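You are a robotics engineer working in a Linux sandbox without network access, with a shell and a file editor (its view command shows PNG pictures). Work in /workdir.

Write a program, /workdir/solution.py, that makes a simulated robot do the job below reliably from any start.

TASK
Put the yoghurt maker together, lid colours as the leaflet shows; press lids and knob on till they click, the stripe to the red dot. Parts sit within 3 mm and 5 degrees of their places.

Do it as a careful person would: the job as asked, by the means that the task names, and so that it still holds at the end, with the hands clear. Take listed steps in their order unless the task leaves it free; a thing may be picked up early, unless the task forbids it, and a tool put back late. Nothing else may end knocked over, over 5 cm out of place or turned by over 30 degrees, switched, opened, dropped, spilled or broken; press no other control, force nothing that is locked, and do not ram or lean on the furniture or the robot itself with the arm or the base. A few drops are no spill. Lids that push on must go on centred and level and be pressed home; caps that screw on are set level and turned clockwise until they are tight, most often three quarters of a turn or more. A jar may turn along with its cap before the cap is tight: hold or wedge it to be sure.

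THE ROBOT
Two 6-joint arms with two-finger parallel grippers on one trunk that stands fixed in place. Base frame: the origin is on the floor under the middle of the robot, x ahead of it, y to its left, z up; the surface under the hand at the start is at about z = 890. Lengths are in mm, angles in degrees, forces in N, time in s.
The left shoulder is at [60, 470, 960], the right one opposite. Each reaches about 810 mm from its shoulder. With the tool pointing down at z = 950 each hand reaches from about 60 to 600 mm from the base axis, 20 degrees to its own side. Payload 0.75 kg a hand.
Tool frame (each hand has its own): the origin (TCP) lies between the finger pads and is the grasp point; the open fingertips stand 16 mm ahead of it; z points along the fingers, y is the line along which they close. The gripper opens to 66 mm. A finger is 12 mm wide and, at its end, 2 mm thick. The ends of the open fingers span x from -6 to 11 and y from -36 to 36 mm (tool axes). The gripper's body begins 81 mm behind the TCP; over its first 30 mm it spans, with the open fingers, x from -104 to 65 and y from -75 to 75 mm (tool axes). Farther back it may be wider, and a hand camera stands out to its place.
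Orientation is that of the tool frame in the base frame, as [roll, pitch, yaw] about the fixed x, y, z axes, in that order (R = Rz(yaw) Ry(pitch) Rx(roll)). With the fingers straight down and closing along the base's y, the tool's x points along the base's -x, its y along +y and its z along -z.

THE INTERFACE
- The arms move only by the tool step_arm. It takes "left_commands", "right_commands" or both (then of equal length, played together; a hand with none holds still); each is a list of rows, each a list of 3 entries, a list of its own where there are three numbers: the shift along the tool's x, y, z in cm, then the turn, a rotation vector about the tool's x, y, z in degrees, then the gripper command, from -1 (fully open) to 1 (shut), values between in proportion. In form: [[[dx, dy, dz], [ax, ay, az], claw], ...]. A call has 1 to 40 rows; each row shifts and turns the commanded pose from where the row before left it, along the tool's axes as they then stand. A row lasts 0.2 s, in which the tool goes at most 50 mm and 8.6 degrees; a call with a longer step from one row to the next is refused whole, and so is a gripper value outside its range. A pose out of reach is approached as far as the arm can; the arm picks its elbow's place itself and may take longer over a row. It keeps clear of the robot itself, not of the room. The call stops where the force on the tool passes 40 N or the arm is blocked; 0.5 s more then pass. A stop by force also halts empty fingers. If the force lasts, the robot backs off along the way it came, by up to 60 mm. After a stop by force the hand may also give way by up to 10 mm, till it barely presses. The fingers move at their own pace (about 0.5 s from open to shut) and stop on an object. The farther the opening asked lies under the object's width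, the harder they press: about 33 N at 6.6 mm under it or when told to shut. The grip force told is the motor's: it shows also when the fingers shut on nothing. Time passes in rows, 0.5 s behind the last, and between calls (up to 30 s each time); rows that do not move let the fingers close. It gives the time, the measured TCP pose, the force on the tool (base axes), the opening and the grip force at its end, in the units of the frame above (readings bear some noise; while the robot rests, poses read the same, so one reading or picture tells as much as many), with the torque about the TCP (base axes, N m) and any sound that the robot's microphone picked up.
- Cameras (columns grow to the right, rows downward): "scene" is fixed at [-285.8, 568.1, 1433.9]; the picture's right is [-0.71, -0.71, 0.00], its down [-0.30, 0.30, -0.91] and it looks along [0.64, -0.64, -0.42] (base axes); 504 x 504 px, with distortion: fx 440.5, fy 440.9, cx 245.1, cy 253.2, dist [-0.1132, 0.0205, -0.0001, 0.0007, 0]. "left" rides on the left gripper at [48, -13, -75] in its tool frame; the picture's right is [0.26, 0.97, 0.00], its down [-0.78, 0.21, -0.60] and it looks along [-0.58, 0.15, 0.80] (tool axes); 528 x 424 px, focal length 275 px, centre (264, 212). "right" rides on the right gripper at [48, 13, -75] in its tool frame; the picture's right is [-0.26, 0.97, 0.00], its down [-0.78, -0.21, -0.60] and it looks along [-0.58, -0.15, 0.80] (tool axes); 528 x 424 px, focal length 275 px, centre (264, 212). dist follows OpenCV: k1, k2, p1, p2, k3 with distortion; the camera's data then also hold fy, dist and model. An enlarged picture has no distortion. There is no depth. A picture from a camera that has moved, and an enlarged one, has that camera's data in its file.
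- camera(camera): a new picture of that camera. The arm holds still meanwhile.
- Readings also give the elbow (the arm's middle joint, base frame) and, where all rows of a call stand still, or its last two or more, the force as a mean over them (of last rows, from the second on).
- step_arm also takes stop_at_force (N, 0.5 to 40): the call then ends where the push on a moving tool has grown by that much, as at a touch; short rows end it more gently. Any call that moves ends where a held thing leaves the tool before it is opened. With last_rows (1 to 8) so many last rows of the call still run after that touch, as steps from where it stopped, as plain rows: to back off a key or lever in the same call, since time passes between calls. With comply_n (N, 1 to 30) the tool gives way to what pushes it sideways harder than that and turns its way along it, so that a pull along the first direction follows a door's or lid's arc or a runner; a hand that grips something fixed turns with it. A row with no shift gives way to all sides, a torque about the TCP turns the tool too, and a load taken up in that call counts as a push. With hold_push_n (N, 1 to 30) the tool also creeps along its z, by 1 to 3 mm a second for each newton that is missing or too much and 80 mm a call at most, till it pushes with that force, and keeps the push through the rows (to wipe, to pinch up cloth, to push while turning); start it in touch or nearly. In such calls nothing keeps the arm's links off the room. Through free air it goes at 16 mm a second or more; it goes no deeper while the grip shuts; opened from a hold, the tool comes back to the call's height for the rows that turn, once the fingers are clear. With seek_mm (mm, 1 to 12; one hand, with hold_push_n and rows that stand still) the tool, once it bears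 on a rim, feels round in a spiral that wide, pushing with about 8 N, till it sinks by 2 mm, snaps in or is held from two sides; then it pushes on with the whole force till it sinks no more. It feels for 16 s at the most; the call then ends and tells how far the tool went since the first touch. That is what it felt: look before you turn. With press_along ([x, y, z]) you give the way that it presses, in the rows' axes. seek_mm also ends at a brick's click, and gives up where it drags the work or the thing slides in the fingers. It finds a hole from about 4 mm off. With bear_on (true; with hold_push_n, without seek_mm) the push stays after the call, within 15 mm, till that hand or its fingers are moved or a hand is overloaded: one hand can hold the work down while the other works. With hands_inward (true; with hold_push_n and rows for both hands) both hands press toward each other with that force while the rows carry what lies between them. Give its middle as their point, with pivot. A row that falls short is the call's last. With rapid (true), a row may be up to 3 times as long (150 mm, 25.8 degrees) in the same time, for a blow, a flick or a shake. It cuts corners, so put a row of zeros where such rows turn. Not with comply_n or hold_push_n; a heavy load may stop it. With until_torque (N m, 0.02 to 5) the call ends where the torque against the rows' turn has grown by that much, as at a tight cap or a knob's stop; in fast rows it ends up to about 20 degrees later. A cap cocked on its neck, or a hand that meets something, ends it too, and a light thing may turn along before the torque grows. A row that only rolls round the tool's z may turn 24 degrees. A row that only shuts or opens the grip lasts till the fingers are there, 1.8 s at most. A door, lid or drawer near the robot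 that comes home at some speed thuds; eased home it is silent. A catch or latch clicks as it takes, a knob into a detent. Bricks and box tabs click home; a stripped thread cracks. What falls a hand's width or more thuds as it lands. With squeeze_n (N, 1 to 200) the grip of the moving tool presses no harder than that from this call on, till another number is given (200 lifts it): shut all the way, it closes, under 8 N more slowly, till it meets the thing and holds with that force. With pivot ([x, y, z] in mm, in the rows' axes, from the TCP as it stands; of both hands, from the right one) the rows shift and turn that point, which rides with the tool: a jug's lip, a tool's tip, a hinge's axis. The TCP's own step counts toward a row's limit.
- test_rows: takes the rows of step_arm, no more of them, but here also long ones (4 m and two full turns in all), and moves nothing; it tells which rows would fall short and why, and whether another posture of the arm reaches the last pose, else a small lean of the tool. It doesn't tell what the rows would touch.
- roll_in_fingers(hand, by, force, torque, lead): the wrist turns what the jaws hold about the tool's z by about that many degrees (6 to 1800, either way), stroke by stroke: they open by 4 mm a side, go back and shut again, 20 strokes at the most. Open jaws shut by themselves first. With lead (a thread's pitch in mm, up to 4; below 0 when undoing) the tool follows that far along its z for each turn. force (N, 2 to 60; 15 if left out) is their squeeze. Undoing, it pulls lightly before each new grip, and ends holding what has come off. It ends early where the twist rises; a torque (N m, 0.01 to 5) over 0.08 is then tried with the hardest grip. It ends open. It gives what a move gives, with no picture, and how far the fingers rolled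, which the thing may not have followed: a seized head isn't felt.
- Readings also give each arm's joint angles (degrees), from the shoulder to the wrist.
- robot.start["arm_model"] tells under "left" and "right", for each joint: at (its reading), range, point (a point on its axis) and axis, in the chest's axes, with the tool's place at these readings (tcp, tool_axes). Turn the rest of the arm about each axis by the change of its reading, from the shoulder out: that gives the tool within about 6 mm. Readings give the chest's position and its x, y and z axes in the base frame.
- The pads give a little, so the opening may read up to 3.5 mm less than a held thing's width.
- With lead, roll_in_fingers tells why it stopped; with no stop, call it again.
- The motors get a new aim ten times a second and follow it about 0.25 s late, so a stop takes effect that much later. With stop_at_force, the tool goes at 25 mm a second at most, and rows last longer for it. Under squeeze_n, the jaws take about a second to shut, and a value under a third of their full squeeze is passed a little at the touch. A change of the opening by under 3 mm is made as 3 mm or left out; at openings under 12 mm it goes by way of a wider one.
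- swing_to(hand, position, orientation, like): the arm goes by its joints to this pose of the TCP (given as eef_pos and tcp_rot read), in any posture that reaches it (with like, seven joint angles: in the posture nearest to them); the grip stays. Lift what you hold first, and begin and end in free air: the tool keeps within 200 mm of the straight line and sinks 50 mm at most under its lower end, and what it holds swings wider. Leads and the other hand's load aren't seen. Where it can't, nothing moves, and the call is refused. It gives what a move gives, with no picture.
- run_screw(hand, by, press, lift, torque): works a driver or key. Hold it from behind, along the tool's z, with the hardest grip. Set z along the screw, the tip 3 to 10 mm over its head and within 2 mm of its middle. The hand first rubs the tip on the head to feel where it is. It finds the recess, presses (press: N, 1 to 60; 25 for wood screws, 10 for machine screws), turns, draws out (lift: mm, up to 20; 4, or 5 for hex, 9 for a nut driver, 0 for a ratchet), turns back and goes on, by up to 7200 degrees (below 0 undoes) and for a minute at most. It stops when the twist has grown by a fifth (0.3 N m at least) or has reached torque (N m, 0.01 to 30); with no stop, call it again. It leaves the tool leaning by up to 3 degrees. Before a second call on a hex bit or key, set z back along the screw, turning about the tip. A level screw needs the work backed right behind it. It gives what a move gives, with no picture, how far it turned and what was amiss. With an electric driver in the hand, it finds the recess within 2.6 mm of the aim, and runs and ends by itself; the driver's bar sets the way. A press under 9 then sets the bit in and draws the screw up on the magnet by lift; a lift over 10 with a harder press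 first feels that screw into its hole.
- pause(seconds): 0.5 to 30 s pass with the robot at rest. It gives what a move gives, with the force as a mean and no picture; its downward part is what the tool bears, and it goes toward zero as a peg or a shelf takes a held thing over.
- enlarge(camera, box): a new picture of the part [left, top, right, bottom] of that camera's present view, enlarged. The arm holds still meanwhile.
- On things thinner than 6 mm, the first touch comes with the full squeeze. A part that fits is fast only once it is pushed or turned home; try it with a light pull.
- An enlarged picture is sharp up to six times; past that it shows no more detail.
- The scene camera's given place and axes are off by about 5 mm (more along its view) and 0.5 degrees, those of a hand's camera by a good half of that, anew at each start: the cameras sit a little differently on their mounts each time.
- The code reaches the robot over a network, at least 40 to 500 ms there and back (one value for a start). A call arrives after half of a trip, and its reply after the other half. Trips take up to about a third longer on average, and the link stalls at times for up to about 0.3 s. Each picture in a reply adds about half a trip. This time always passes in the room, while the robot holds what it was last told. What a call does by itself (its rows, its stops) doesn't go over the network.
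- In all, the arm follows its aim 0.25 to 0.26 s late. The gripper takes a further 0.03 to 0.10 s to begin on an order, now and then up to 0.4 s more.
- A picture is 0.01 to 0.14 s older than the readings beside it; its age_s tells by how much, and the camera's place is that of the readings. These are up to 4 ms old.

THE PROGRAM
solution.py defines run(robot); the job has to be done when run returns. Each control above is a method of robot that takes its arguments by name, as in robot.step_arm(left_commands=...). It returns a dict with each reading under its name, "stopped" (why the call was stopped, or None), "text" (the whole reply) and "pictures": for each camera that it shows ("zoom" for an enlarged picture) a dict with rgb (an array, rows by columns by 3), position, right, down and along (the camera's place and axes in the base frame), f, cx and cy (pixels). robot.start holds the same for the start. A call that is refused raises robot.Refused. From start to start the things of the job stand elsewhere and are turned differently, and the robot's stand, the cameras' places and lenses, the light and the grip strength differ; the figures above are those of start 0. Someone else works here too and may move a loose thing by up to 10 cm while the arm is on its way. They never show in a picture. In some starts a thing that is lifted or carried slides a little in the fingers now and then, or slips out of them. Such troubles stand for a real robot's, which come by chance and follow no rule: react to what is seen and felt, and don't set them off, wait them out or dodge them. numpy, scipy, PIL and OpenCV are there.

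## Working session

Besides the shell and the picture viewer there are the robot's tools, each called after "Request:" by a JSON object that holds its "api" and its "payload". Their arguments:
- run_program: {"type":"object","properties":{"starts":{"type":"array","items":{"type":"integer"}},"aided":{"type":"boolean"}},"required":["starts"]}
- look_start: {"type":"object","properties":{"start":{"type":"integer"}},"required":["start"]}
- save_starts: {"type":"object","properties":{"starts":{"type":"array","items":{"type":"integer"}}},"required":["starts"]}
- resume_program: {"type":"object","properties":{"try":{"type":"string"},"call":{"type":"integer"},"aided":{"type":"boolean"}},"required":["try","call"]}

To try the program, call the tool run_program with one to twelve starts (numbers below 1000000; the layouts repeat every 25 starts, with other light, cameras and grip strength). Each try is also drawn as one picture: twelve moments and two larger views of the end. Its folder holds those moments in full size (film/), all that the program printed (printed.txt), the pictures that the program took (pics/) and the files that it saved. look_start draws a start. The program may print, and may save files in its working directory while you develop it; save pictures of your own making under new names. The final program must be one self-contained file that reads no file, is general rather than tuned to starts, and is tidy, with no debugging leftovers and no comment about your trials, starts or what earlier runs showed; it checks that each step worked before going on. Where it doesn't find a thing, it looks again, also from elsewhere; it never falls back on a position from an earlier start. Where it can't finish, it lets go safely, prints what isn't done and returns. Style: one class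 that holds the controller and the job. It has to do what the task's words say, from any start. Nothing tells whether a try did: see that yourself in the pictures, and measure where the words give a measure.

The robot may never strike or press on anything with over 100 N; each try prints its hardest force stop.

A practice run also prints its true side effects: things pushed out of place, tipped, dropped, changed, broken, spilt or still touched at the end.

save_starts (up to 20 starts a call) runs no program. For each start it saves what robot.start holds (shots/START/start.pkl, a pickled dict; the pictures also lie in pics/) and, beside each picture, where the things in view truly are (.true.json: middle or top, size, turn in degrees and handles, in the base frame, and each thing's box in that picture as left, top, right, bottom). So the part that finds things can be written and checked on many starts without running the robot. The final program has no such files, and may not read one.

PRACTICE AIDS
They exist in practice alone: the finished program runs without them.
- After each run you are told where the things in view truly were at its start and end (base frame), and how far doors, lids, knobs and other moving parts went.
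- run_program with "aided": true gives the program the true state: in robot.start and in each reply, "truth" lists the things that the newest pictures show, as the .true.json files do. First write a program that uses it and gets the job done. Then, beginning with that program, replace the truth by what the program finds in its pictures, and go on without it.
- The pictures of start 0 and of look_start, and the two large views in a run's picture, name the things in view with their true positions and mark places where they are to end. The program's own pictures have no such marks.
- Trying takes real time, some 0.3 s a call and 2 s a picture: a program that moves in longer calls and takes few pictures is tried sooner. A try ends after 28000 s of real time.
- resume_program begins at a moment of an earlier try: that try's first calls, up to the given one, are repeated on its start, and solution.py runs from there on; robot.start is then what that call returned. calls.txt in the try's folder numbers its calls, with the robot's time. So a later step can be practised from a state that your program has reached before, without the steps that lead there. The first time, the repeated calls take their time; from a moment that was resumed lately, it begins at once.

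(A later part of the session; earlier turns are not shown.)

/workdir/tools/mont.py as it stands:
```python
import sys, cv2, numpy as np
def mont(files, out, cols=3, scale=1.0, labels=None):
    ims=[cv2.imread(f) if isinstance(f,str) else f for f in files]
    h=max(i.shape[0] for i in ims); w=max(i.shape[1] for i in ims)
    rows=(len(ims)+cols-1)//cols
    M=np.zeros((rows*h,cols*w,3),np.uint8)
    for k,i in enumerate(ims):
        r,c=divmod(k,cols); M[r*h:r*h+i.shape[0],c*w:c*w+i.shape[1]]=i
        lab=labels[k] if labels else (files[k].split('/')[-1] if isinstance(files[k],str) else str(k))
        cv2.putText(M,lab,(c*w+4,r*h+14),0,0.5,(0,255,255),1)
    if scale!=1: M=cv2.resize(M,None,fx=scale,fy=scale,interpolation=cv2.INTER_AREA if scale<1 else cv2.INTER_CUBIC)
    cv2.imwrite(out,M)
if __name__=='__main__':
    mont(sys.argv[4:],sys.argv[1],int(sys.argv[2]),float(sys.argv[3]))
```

View /workdir/view/a.png

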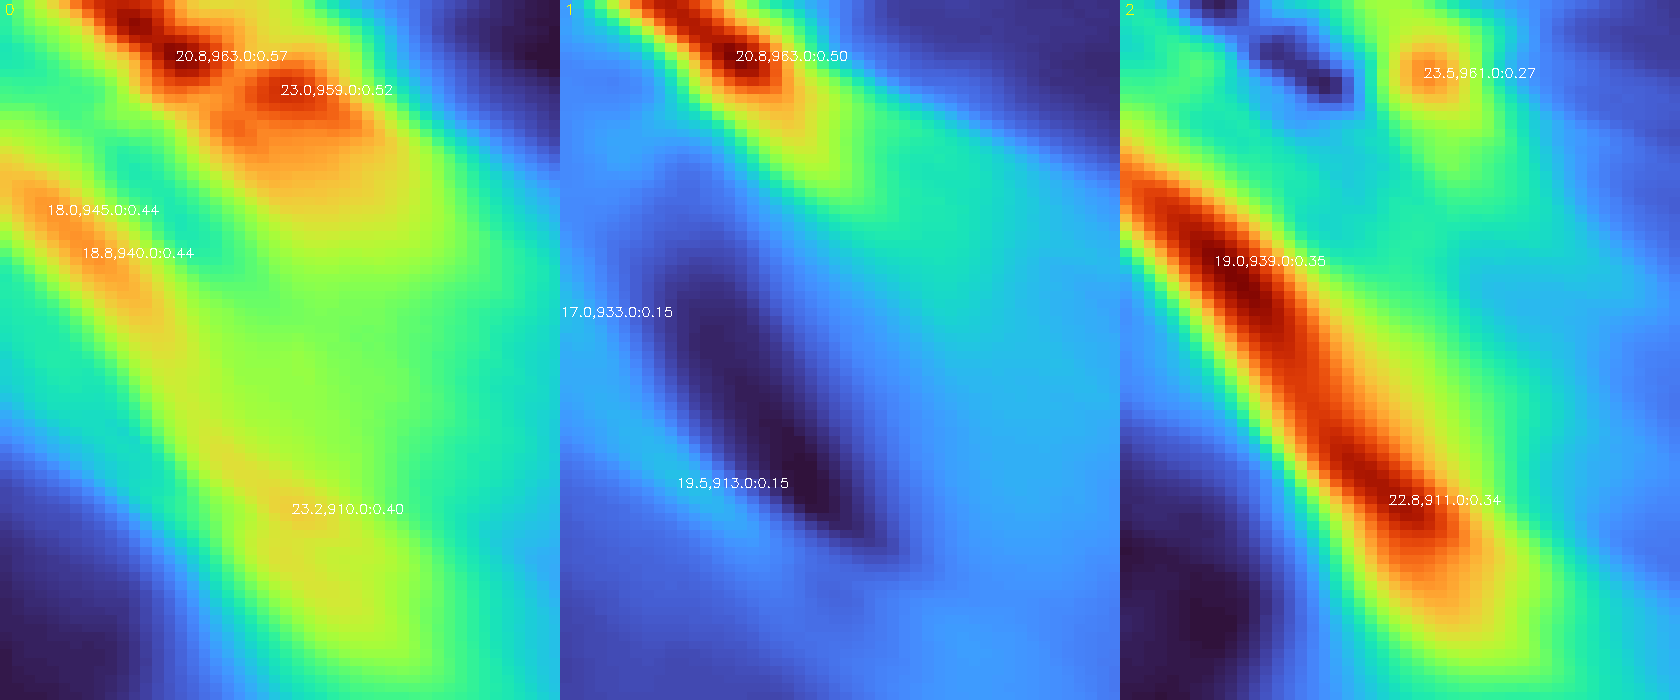

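View /workdir/view/b.png

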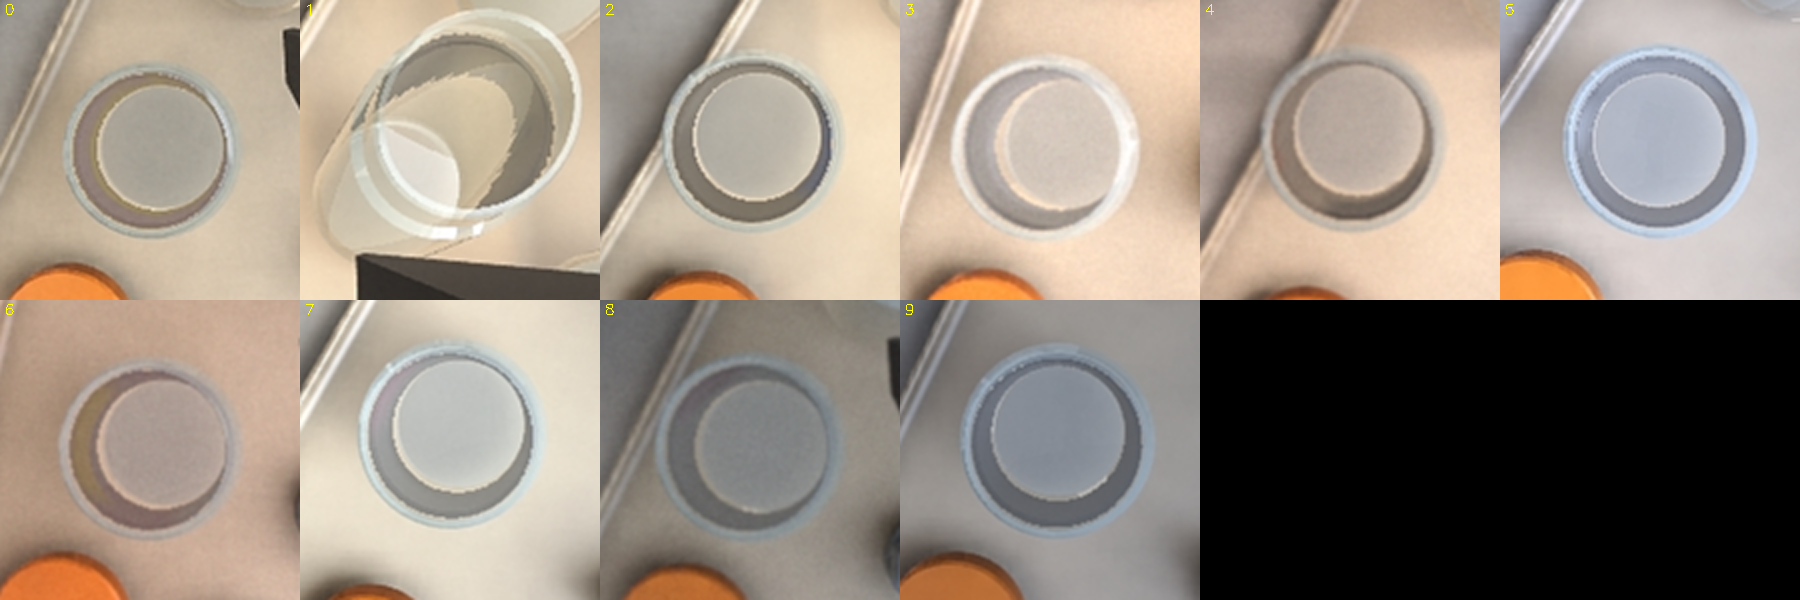

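```bash
cd /workdir; ls; ls src tools dev runs; cat src/a_head.py
```

```text
dev
pics
runs
shots
solution.py
src
start0
tools
view
dev:
e1.py
e2.py
e3.py
e4.py
e5.py
e6.py
e7.py
e8.py
kin.py
x.py

runs:
002_start1
004_start0
005_start0
006_start0
007_start0
008_start0
009_start1
009_start10
009_start5
009_start8
010_start11
010_start12
010_start14
010_start16
010_start17
010_start18
010_start2
010_start7
011_start0
012_start0
013_start0
014_start0

src:
a_head.py

tools:
mont.py
off.py
t1.py
t2.py
t3.py
t4.py
t5.py
t6.py
t7.py
t8.py
t9.py
v.py
"""Puts a yoghurt maker together with two soft-jointed arms and their hand cameras.

Lengths are in mm, angles in degrees, forces in N. Each arm works in the robot's base frame as
that arm measures it, after it has calibrated itself on the maker's ring of wells.
"""
import itertools
from types import SimpleNamespace as Record

import cv2
import numpy as np
from scipy.optimize import least_squares, linear_sum_assignment
from scipy.spatial.transform import Rotation

UP = np.array([0.0, 0.0, 1.0])
JOINTS = [0, 1, 3, 4, 5, 6]        # the readings that belong to real joints

# Heights of the work place.
TABLE = 890.0
TRAY = TABLE + 4

# The maker's base. Its x axis points from the panel to the back.
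WELL_PITCH, WELL_TOP, WELL_FLOOR = 72.0, TABLE + 46, TABLE + 36
WELL_EDGES = ((25.9, WELL_TOP - 1.6), (28.9, WELL_TOP))
RIM_EDGES = ((102.2, WELL_TOP - 2.2),)
BASE_RADIUS = 114.0
WELLS = np.array([[0.0, 0.0]] + [[WELL_PITCH * np.cos(a), WELL_PITCH * np.sin(a)]
                                 for a in np.radians([30, 90, 150, 210, 270, 330])])

# A finger in the tool frame; y counts outward from its pad.
FINGER = np.array([[7.7, 0.8, 15.5], [-2.4, 0.4, 15.5], [19.8, 23.4, -40], [-30.3, 9, -50],
                   [25, 4, -46], [25, 34, -46], [25, 36, -62], [-25, 36, -62], [-25, 7, -62]])


def unit(v):
    return v / (np.linalg.norm(v, axis=-1, keepdims=True) + 1e-12)


def turn(rotvec):
    """The matrix of a rotation vector in degrees."""
    return cv2.Rodrigues(np.radians(np.asarray(rotvec, float)))[0]


def turn_of(matrix):
    """The rotation vector, in degrees, of a matrix."""
    return np.degrees(Rotation.from_matrix(matrix).as_rotvec())


def nearest_rotation(matrix):
    u, _, v = np.linalg.svd(matrix)
    return u @ v


def heading(degrees):
    return np.array([np.cos(np.radians(degrees)), np.sin(np.radians(degrees)), 0.0])


def bearing(v):
    return float(np.degrees(np.arctan2(v[1], v[0])))


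def wrap(degrees):
    return (degrees + 180.0) % 360.0 - 180.0


def at(xy, z):
    return np.array([xy[0], xy[1], z], float)


def apart(a, b):
    """The distance of two places as seen from above."""
    return float(np.hypot(a[0] - b[0], a[1] - b[1]))


def circle(centre, radius, z, n=60, bright=0):
    """A level circle as an outline.

    An outline's rows hold a point, the tangent there, and the brighter side: 1 for the right of
    the tangent (a circle's outside), -1 for the left, 0 where it is not known.
    """
    a = np.linspace(0, 2 * np.pi, n, endpoint=False)
    return np.c_[centre[0] + radius * np.cos(a), centre[1] + radius * np.sin(a), np.full(n, z),
                 -np.sin(a), np.cos(a), np.zeros(n), np.full(n, bright)]


def segment(a, b, n=12, bright=0):
    """A straight edge as an outline."""
    a, b = np.asarray(a, float), np.asarray(b, float)
    points = a + np.linspace(0.08, 0.92, n)[:, None] * (b - a)
    return np.c_[points, np.tile(unit(b - a), (n, 1)), np.full(n, bright)]


def placed(outline, rotation, shift, pivot=0.0):
    """The outline turned about the pivot, then shifted."""
    points = (outline[:, :3] - pivot) @ rotation.T + pivot + shift
    return np.c_[points, outline[:, 3:6] @ rotation.T, outline[:, 6]]


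def facing(outline, place):
    """For the points of a circle: the slope at which its outer wall is seen from the place."""
    to_place = place - outline[:, :3]
    return (to_place[:, 0] * outline[:, 4] - to_place[:, 1] * outline[:, 3]) / to_place[:, 2]


def sample(image, pixels):
    """The image's values at fractional pixels; zero outside it."""
    flat = pixels.reshape(-1, 2).astype(np.float32)
    grid = np.vstack([flat, np.zeros((-len(flat) % 256, 2), np.float32)]).reshape(-1, 256, 2)
    values = cv2.remap(image, grid, None, cv2.INTER_LINEAR).reshape((-1,) + image.shape[2:])
    return values[:len(flat)].reshape(pixels.shape[:-1] + image.shape[2:])


def project(view, points):
    v = (np.asarray(points, float) - view.place) @ view.axes
    return view.centre + view.f * v[..., :2] / np.maximum(v[..., 2:], 1.0)


def ray(view, pixels):
    d = (np.asarray(pixels, float) - view.centre) / view.f
    return np.concatenate([d, np.ones(d.shape[:-1] + (1,))], -1) @ view.axes.T


def on_level(view, pixels, z):
    """Where the pixels' rays meet the level z."""
    d = ray(view, pixels)
    return view.place + d * (z - view.place[2]) / np.minimum(d[..., 2:], -1e-3)


def gradients(rgb, blur=0.8):
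    """Gradients of the logarithm of each colour, which exposure and cast do not change."""
    light = cv2.GaussianBlur(np.log(rgb.astype(np.float32) + 12), (0, 0), blur)
    return [cv2.Sobel(light, cv2.CV_32F, *d, ksize=1) / 2 for d in ((1, 0), (0, 1))]


def edge_strength(view, pixels, normals, bright):
    """How clearly, from 0 to 1, edges with these normals and bright sides run through the pixels."""
    gx, gy = sample(view.gradients[0], pixels), sample(view.gradients[1], pixels)
    nx, ny = normals[..., :1], normals[..., 1:]
    across, along = gx * nx + gy * ny, gx * ny - gy * nx
    either = np.sqrt((across ** 2).mean(-1)) - np.sqrt((along ** 2).mean(-1))
    one_way = bright * across.mean(-1) - np.abs(along.mean(-1))
    excess = np.maximum(np.where(bright == 0, either, one_way), 0)
    return excess / (excess + 0.03)


def outline_pixels(view, outline):
    pixels = project(view, outline[:, :3])
    tangent = unit(project(view, outline[:, :3] + 0.1 * outline[:, 3:6]) - pixels)
    return pixels, np.c_[-tangent[:, 1], tangent[:, 0]]


def fit_outline(view, outline, pivot, spread, reach=6.0, mask=None):
    """Moves an outline rigidly onto the picture's edges.

    spread holds the expected size of the shift (3 values) and of the turn about the pivot (3
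    values); reach is how many pixels away the edges may lie. The result tells the motion, how
    clear the edges are there (score), and which share of the outline is in sight (seen).
    """
    mask = view.clear if mask is None else mask
    stiffness = 1 / np.maximum(np.asarray(spread, float), 1e-4) ** 2
    bright = outline[:, 6]
    motion = np.zeros(6)
    for width in np.geomspace(max(reach, 0.7), 0.7, 18):
        moved = placed(outline, turn(motion[3:]), motion[:3], pivot)
        pixels, normals = outline_pixels(view, moved)
        v = (moved[:, :3] - view.place) @ view.axes
        slope = np.c_[normals, -(normals * v[:, :2]).sum(1) / v[:, 2]] * (view.f / v[:, 2:]) @ view.axes.T
        jacobian = np.c_[slope, np.radians(np.cross(moved[:, :3] - pivot - motion[:3], slope))]
        steps = np.linspace(-2.5, 2.5, 21) * width
        probes = pixels[:, None] + steps[:, None] * normals[:, None]
        weights = (edge_strength(view, probes, normals[:, None], bright[:, None]) * sample(mask, probes)) ** 3
        weights *= np.exp(-0.5 * (steps / width) ** 2)
        total = weights.sum(1)
        miss = (weights * steps).sum(1) / (total + 1e-9)
        trust = total / (total + 0.5) / (2 * width) ** 2
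        normal = jacobian.T @ (jacobian * trust[:, None]) + np.diag(stiffness)
        motion += np.linalg.solve(normal, 1.5 * jacobian.T @ (trust * miss) - stiffness * motion)
    pixels, normals = outline_pixels(view, placed(outline, turn(motion[3:]), motion[:3], pivot))
    seen = sample(mask, pixels)
    score = (edge_strength(view, pixels, normals, bright) * seen).sum() / (seen.sum() + 1e-6)
    return Record(shift=motion[:3], turn=turn(motion[3:]), pivot=np.asarray(pivot, float),
                  score=float(score), seen=float(seen.mean()), information=normal - np.diag(stiffness))


def carried(fit, points):
    """Where a fit has carried these points."""
    return (np.asarray(points, float) - fit.pivot) @ fit.turn.T + fit.pivot + fit.shift


def level_grid(corner, size, step=1.0):
    x, y = (corner[i] + step * np.arange(int(size[i] / step)) for i in (0, 1))
    return np.stack(np.meshgrid(x, y, indexing='ij'), -1)


def ring_votes(view, grid, z, radii):
    """For each place of a 1 mm grid: the evidence of a level ring there, and the share in sight."""
    pixels = project(view, np.dstack([grid, np.full(grid.shape[:2], z)]))
    seen = cv2.erode(sample(view.clear, pixels), np.ones((3, 3)))
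    along_y, along_x = gradients(sample(cv2.GaussianBlur(view.rgb, (0, 0), 0.6), pixels), 0.6)
    cos2, sin2 = (along_x ** 2 - along_y ** 2).mean(-1), (2 * along_x * along_y).mean(-1)
    scale = seen / (np.hypot(cos2, sin2) + 0.012 ** 2)
    n = int(max(radii)) + 3
    dx, dy = np.mgrid[-n:n + 1, -n:n + 1].astype(np.float32)
    distance = np.hypot(dx, dy) + 1e-6
    ring = sum(np.exp(-0.5 * (distance - r) ** 2) for r in radii)
    ring /= ring.sum()

    def summed(field, kernel):
        return cv2.filter2D(field, -1, kernel, borderType=cv2.BORDER_CONSTANT)

    votes = summed(cos2 * scale, ring * (dx ** 2 - dy ** 2) / distance ** 2)
    return votes + summed(sin2 * scale, ring * 2 * dx * dy / distance ** 2), summed(seen, ring)


def finger_points(width, side):
    return FINGER * [1, side, 1] + [0, side * width / 2, 0]
```

```bash
cd /workdir; cat tools/off.py; cat dev/kin.py; cat dev/x.py
```

```text
import sys,glob,pickle,time
sys.path.insert(0,'/workdir/tools')
from mont import mont
exec(open('/workdir/src/a_head.py').read())
exec(open('/workdir/dev/kin.py').read().split('class H')[0])
np.set_printoptions(linewidth=250,suppress=True)
def load(run):
    S=pickle.load(open(run+'/shots.pkl','rb'))
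    F=[f for f in sorted(glob.glob(run+'/pics/*.png'),key=lambda f:int(f.split('/')[-1].split('_')[0])) if '/000_' not in f]
    for s,f in zip(S,F): s['pic']['rgb']=cv2.imread(f)[...,::-1].copy(); s['file']=f; s['truth']=s['truth']['things'] if isinstance(s['truth'],dict) else s['truth']
    return S
def paxes(p): return nearest_rotation(np.array([p['right'],p['down'],p['along']]).T)
def mount_of(st,side):
    p=st['pictures'][side]; R=eul(st[side+'_tcp_rot'])
    return np.array([48.3,12.8 if side=='right' else -12.8,-74.9]),R.T@paxes(p)
def fmask(view,mc,mR,w,grow):
    tv=Record(place=mc,axes=mR,f=view.f,centre=view.centre)
    m=np.zeros(view.rgb.shape[:2],np.uint8)
    for s in (-1,1): cv2.fillConvexPoly(m,cv2.convexHull(project(tv,finger_points(w,s)).astype(np.int32)),1)
    m[[0,-1]]=m[:,[0,-1]]=0
    m=cv2.dilate(m,np.ones((2*grow+1,)*2)); m[:2]=m[-2:]=1; m[:,:2]=m[:,-2:]=1
    return (1-m).astype(np.float32)
def mkview(p):
    return Record(rgb=p['rgb'],place=np.array(p['position'],float),axes=paxes(p),f=p['f'],centre=np.array([p['cx'],p['cy']])-0.5,gradients=gradients(p['rgb']))
def draw(view,outs,k=2,mask=True):
    im=view.rgb[...,::-1].copy()
    if mask and hasattr(view,'clear'): im[view.clear<0.5]=im[view.clear<0.5]//2+np.array([60,0,0],np.uint8)
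    im=cv2.resize(im,None,fx=k,fy=k,interpolation=cv2.INTER_CUBIC)
    for i,P in enumerate(outs):
        for u in (project(view,np.asarray(P)[:,:3])+0.5)*k-0.5:
            if np.abs(u).max()<1e4: cv2.circle(im,(int(round(u[0])),int(round(u[1]))),1,[(0,0,255),(0,255,0),(255,0,255)][i%3],-1)
    return im
RUNS=sorted(glob.glob('/workdir/runs/009*')+glob.glob('/workdir/runs/010*'))
def start_of(run): return pickle.load(open('/workdir/shots/%s/start.pkl'%run.split('start')[-1],'rb'))
def bc(b):
    a=np.radians(b['yaw']+90); return np.array(b['centre'][:2])+30*np.array([np.cos(a),np.sin(a)])
def finger_outline(w):
    o=[]
    for s in (-1,1):
        A,B,A2,B2=finger_points(w,s)[:4]
        o+=[segment(A,B,14),segment(A,A+0.45*(A2-A),20),segment(B,B+0.6*(B2-B),20)]
    return np.vstack(o)
def wells_at(c,yaw): return np.array(c[:2])+WELLS@turn([0,0,yaw])[:2,:2].T
GEO=dict(ri=25.9,zi=934.4,ro=28.9,zo=936,zf=926,rr=102.2,zr=933.8)
def base_parts(c,yaw,place,G=GEO):
    o={k:[] for k in ('in','out','fin','fout','rim','frim')}
    for w in wells_at(c,yaw):
        o['in'].append(circle(w,G['ri'],G['zi'],40,1)); o['out'].append(circle(w,G['ro'],G['zo'],40,-1))
        f=circle(w,G['ri'],G['zf'],40,-1); o['fin'].append(f[facing(f,place)<-0.15])
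        f=circle(w,G['ro'],G['zf'],40,1); o['fout'].append(f[facing(f,place)>0.15])
    o['rim'].append(circle(c,G['rr'],G['zr'],120,1))
    f=circle(c,G['rr'],G['zf'],120,-1); d=np.linalg.norm(f[:,None,:2]-wells_at(c,yaw),axis=2).min(1); o['frim'].append(f[(facing(f,place)<-0.15)&(d>38)])
    return {k:np.vstack(v) for k,v in o.items()}
def base_outline(c,yaw,place,G=GEO): return np.vstack(list(base_parts(c,yaw,place,G).values()))
def find_base(v,around,half=170):
    n=half+80
    grid=level_grid((around[0]-n,around[1]-n),(2*n,2*n))
    votes,seen=ring_votes(v,grid,WELL_TOP,(25.5,27.5,29))
    votes=cv2.GaussianBlur(cv2.dilate(votes,np.ones((3,3))),(0,0),1.0)
    best=(-1,)
    for yaw in range(-30,30,2):
      for sc in (0.95,1,1.05):
        offs=np.round(sc*wells_at((0,0),yaw)).astype(int)
        tot=sum(votes[80+a:80+a+2*half,80+b:80+b+2*half] for a,b in offs)
        i=np.unravel_index(tot.argmax(),tot.shape)
        if tot[i]>best[0]: best=(tot[i],grid[80+i[0],80+i[1]],yaw,sc)
    return best
def calibrated(run):
    """all shots of a run as views with calibrated poses in the true frame"""
    M=pickle.load(open('/workdir/view/mounts.pkl','rb')); D=pickle.load(open('/workdir/view/basefits.pkl','rb'))
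    S=load(run); st=start_of(run); V=[]
    for side in ('right','left'):
        k=Kin(st,side); mc,mR=mount_of(st,side); c,cR=M[run,side]
        d=[o for o in D[run,side] if o['score']>0.5 and np.linalg.norm(o['pt']-o['p'])<25]
        def res(x):
            r=[]
            for o in d:
                C=at(o['C'],0); Z=turn([0,0,x[8]]); p,R=k.fk(o['q']+x[:6]); r+=list((Z@(o['pt']-C)+C+[x[6],x[7],0]-p)/.5)+list(turn_of(Z@o['Rtrue']@R.T)/.2)
            return np.r_[r,x[:6]/2,x[6:8]/0.5,x[8]/0.4]
        x=least_squares(res,np.zeros(9)).x
        for s in S:
            if s['side']!=side: continue
            v=mkview(s['pic']); Rt=v.axes@mR.T; q,_=k.ik(v.place-Rt@mc,Rt,s['q']); p,Rt=k.fk(q+x[:6])
            v.place=p+Rt@c; v.axes=Rt@cR; v.clear=fmask(v,c,cR,s['w'],4); v.tag=s['tag']; v.side=side; v.truth=s['truth']; v.run=run; V.append(v)
    return V
def rz(items,rs,zs,bright,n=48):
    """items: (view, centre[3] where z is an offset)"""
    Mp=np.zeros((len(zs),len(rs))); N=Mp+1e-9
    for v,c in items:
        o=np.vstack([circle(c,r,z+c[2],n,bright) for z in zs for r in rs]); u,nn=outline_pixels(v,o); m=sample(v.clear,u)
        Mp+=(edge_strength(v,u,nn,o[:,6])*m).reshape(len(zs),len(rs),n).sum(2); N+=m.reshape(len(zs),len(rs),n).sum(2)
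    return Mp/N
def rzimg(Mp,rs,zs,w=560,h=700):
    from scipy import ndimage as ni
    im=cv2.applyColorMap((255*(Mp-Mp.min())/(Mp.max()-Mp.min())).astype(np.uint8),cv2.COLORMAP_TURBO)[::-1]
    im=cv2.resize(im,(w,h),interpolation=cv2.INTER_NEAREST)
    pk=np.argwhere((Mp==ni.maximum_filter(Mp,7))&(Mp>np.percentile(Mp,70)))
    for i,j in sorted(pk.tolist(),key=lambda p:-Mp[p[0],p[1]])[:8]:
        cv2.putText(im,'%.1f,%.1f:%.2f'%(rs[j],zs[i],Mp[i,j]),(min(w-130,int(j*w/len(rs))),max(12,h-int(i*h/len(zs)))),0,0.45,(255,255,255),1)
    return im
import numpy as np, time, pickle, cv2
from scipy.spatial.transform import Rotation as Rot
J=[0,1,3,4,5,6]
def eul(e): return Rot.from_euler('xyz',e,degrees=True).as_matrix()
def rotv(v): return cv2.Rodrigues(np.asarray(v,float))[0]
def logr(R): return Rot.from_matrix(R).as_rotvec()
def ori(az,tilt,flip=False):
    R=rotv([0,0,np.radians(az)])@rotv([0,-np.radians(tilt),0])@np.diag([-1.,1,-1])
    return R@np.diag([-1.,-1,1]) if flip else R
class Kin:
    def __init__(s,start,side):
        m=start['arm_model'][side]
        s.at=np.array(m['at'])[J]; s.lim=np.array(m['range'])[J]
        s.pt=np.array(m['point'])[J]+start['chest position']; a=np.array(m['axis'])[J]; s.ax=a/np.linalg.norm(a,axis=1)[:,None]
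        s.p0=np.array(m['tcp'])+start['chest position']; u,_,v=np.linalg.svd(np.array(m['tool_axes']).T); s.R0=u@v
        s.sh=s.pt[1]
    def fk(s,q,jac=False):
        R=np.eye(3); t=np.zeros(3); A=[];P=[]
        for i in range(6):
            A.append(R@s.ax[i]); P.append(R@s.pt[i]+t)
            Ri=rotv(s.ax[i]*np.radians(q[i]-s.at[i])); t=t+R@(s.pt[i]-Ri@s.pt[i]); R=R@Ri
        p=R@s.p0+t; Rt=R@s.R0
        if not jac: return p,Rt
        A=np.array(A);P=np.array(P)
        return p,Rt,np.vstack([np.cross(A,p-P).T,A.T])
    def ik(s,p,R,q):
        q=np.array(q,float)
        W=np.array([1,1,1,200,200,200.])
        for _ in range(60):
            pp,RR,Jm=s.fk(q,True); e=np.r_[p-pp,logr(R@RR.T)]*W
            if np.abs(e).max()<1e-3: break
            Jw=Jm*W[:,None]; d=np.degrees(np.linalg.solve(Jw.T@Jw+4*np.eye(6),Jw.T@e))
            q+=d*min(1,15/np.abs(d).max())
        return q,np.linalg.norm(e)
class H:
    def __init__(s,robot,side):
        s.r=robot; s.side=side; st=robot.start; s.k=Kin(st,side)
        s.p=np.array(st[side+'_eef_pos'],float); s.R=eul(st[side+'_tcp_rot']); s.g=-1
        s.read(st); s.qc=s.q.copy(); s.log=[]
    def read(s,r):
        s.last=r; s.mp=np.array(r[s.side+'_eef_pos']); s.mR=eul(r[s.side+'_tcp_rot']); s.qr=np.array(r[s.side+'_joint angles'])[J]
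        s.q,_=s.k.ik(s.mp,s.mR,s.qr); s.F=np.array(r[s.side+'_ft_force']); s.w=r[s.side+'_grip_width']
    def rows(s,poses):
        rows=[]
        for p,R in poses:
            rows.append([list(s.R.T@(p-s.p)/10),list(np.degrees(logr(s.R.T@R))),s.g]); s.p=np.array(p,float); s.R=R
        return rows
    def play(s,poses,**kw):
        for i in range(0,len(poses),40):
            r=s.r.step_arm(**{s.side+'_commands':s.rows(poses[i:i+40])},**kw); s.read(r)
        s.qc,_=s.k.ik(s.p,s.R,s.q)
        s.log.append(dict(p=s.p,R=s.R,qc=s.qc,q=s.q,qr=s.qr,F=s.F,M=np.array(r[s.side+'_moment']),Fm=r.get(s.side+'_mean force'),t=r['clock'],mp=s.mp,mR=s.mR))
        if r['stopped']: print('STOP',r['stopped'])
        for k in r:
            if 'out of reach' in k: print('SHORT',r[k])
        return r
    def go(s,p,R,v=30,w=6,hold=0,**kw):
        p=np.array(p,float); rv=logr(s.R.T@R)
        n=int(max(1,np.ceil(np.linalg.norm(p-s.p)/v),np.ceil(np.degrees(np.linalg.norm(rv))/w)))
        poses=[(s.p+(p-s.p)*(i+1)/n,s.R@rotv(rv*(i+1)/n)) for i in range(n)]+[(p,R)]*hold
        return s.play(poses,**kw)
    def goq(s,q,n=1,hold=0,**kw):
        return s.play([s.k.fk(s.qc+(q-s.qc)*(i+1)/n) for i in range(n)]+[s.k.fk(q)]*hold,**kw)
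    def ikf(s,p,th,da=10):
        p=np.array(p,float); sg=1 if s.side=='right' else -1
        q,e=s.k.ik(p,ori(s.az(p)+sg*da,th),[sg*s.az(p),10,90,0,50,0]); q[5]+=180 if q[5]<0 else -180
        if e>1: print('unreachable',p,th,e)
        return q
    def travel(s,q,v=35,hold=1,**kw):
        ps=[s.k.fk(s.qc+(q-s.qc)*t) for t in np.linspace(0,1,11)]
        L=max(np.linalg.norm(a[0]-b[0]) for a,b in zip(ps,ps[1:]))*10; A=max(np.degrees(np.linalg.norm(logr(a[1].T@b[1]))) for a,b in zip(ps,ps[1:]))*10
        return s.goq(q,n=int(max(1,np.ceil(L/v),np.ceil(A/7.5))),hold=hold,**kw)
    def settle(s,q,n=3,tol=1.5):
        pt=s.k.fk(q)[0]
        s.travel(q+s.lag(q,q-s.q),hold=2)
        for i in range(n):
            if np.linalg.norm(s.mp-pt)<tol: break
            e=q-s.q
            s.goq(s.qc+e*0.9,hold=2)
        return s.mp-pt
    def lag(s,q,d):
        p,R,Jm=s.k.fk(q,True); r=np.hypot(*(p-s.k.sh)[:2])
        ext=np.clip((r-400)/250,0,1.3)
        return np.array([0.1,0.8+0.3*ext,0.5+0.15*ext,0.2,0.2,0.1])*np.clip(d/0.3,-1,1)-np.array([0,0.25+0.65*ext,0.05,0,0.25,0])
    def px(s,P):
        c=np.array([48,13 if s.side=='right' else -13,-75.]); sg=1 if s.side=='right' else -1
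        A=np.array([[-0.26*sg,0.97,0],[-0.78,-0.21*sg,-0.6],[-0.58,-0.15*sg,0.8]])
        v=A@(s.mR.T@(np.array(P)-s.mp)-c); return np.array([264,212])+274.6*v[:2]/v[2]
    def zoom(s,P,half,tag=''):
        u=s.px(P); hx,hy=half,half*424/528
        u=np.clip(u,[hx,hy],[528-hx,424-hy])
        return s.shot(tag,[int(u[0]-hx),int(u[1]-hy),int(u[0]+hx),int(u[1]+hy)])
    def shot(s,tag='',box=None):
        r=s.r.camera(camera=s.side) if box is None else s.r.enlarge(camera=s.side,box=box)
        p=list(r['pictures'].values())[0]
        SHOTS.append(dict(tag=tag,side=s.side,pic={k:v for k,v in p.items() if k!='rgb'},q=s.q,qc=s.qc,mp=s.mp,mR=s.mR,w=s.w,truth=r.get('truth'))); return SHOTS[-1]
    def az(s,p):
        d=np.array(p[:2])-s.k.sh[:2]; return np.degrees(np.arctan2(d[1],d[0]))
    def at(s,p,tilt,**kw):
        return s.go(p,ori(s.az(p),tilt),**kw)
    def show(s,tag=''):
        print(tag,'qc',s.qc.round(2),'q-qc',(s.q-s.qc).round(2),'q-qr',(s.q-s.qr).round(2),'err',(s.mp-s.p).round(1),'F',s.F,s.last['clock'])
np.set_printoptions(linewidth=250,suppress=True)
SHOTS=[]
def things(T):
    return T['things'] if isinstance(T,dict) else T
def tr(h,tag='',names=None):
    s=h.shot(tag); T=things(s['truth'])
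    for t in T:
        if names and any(n in t['name'] for n in names): print('   ',tag,t['name'],t['centre'],t['yaw'],t['tilt'],t['foot_top_z'])
    return T
def Q(h,p,th,az):
    p=np.array(p,float); q,e=h.k.ik(p,ori(az,th,True),h.ikf(p,th))
    if e>1: print('unreach',p)
    return q
def say(h,tag):
    r=h.last; t=r['text']; snd=[l for l in t.split('\n') if not l.startswith(('left','right','chest','clock'))]
    print(tag,'p',h.mp.round(1),'cmd-p',(h.p-h.mp).round(1),'F',h.F,'w',h.w,r[h.side+'_gripper_force'],r['stopped'],snd,'t',r['clock'])
def grip(h,w,n=4,**kw):
    h.g=float(np.clip(1-2*w/66,-1,1)); h.play([(h.p,h.R)]*n,**kw)
def rel(h,d,v=10,hold=2,**kw):
    h.go(h.p+np.array(d,float),h.R,v=v,hold=hold,**kw)
def bc(b):
    a=np.radians(b['yaw']+90); return np.array(b['centre'][:2])+30*np.array([np.cos(a),np.sin(a)])
def fw(az,th): return ori(az,th,True)[:,2]
def near(T,name,p):
    return min((t for t in T if name in t['name']),key=lambda t:np.linalg.norm(np.array(t['centre'][:2])-p[:2]))
def sh(h,tag,*what):
    T=things(h.shot(tag)['truth'])
    for name in what:
        try: t=near(T,name,h.mp+12*h.mR[:,2]); print('      ',t['name'],t['centre'],t['yaw'],t['tilt'],t['foot_top_z'])
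        except ValueError: pass
    return T
```

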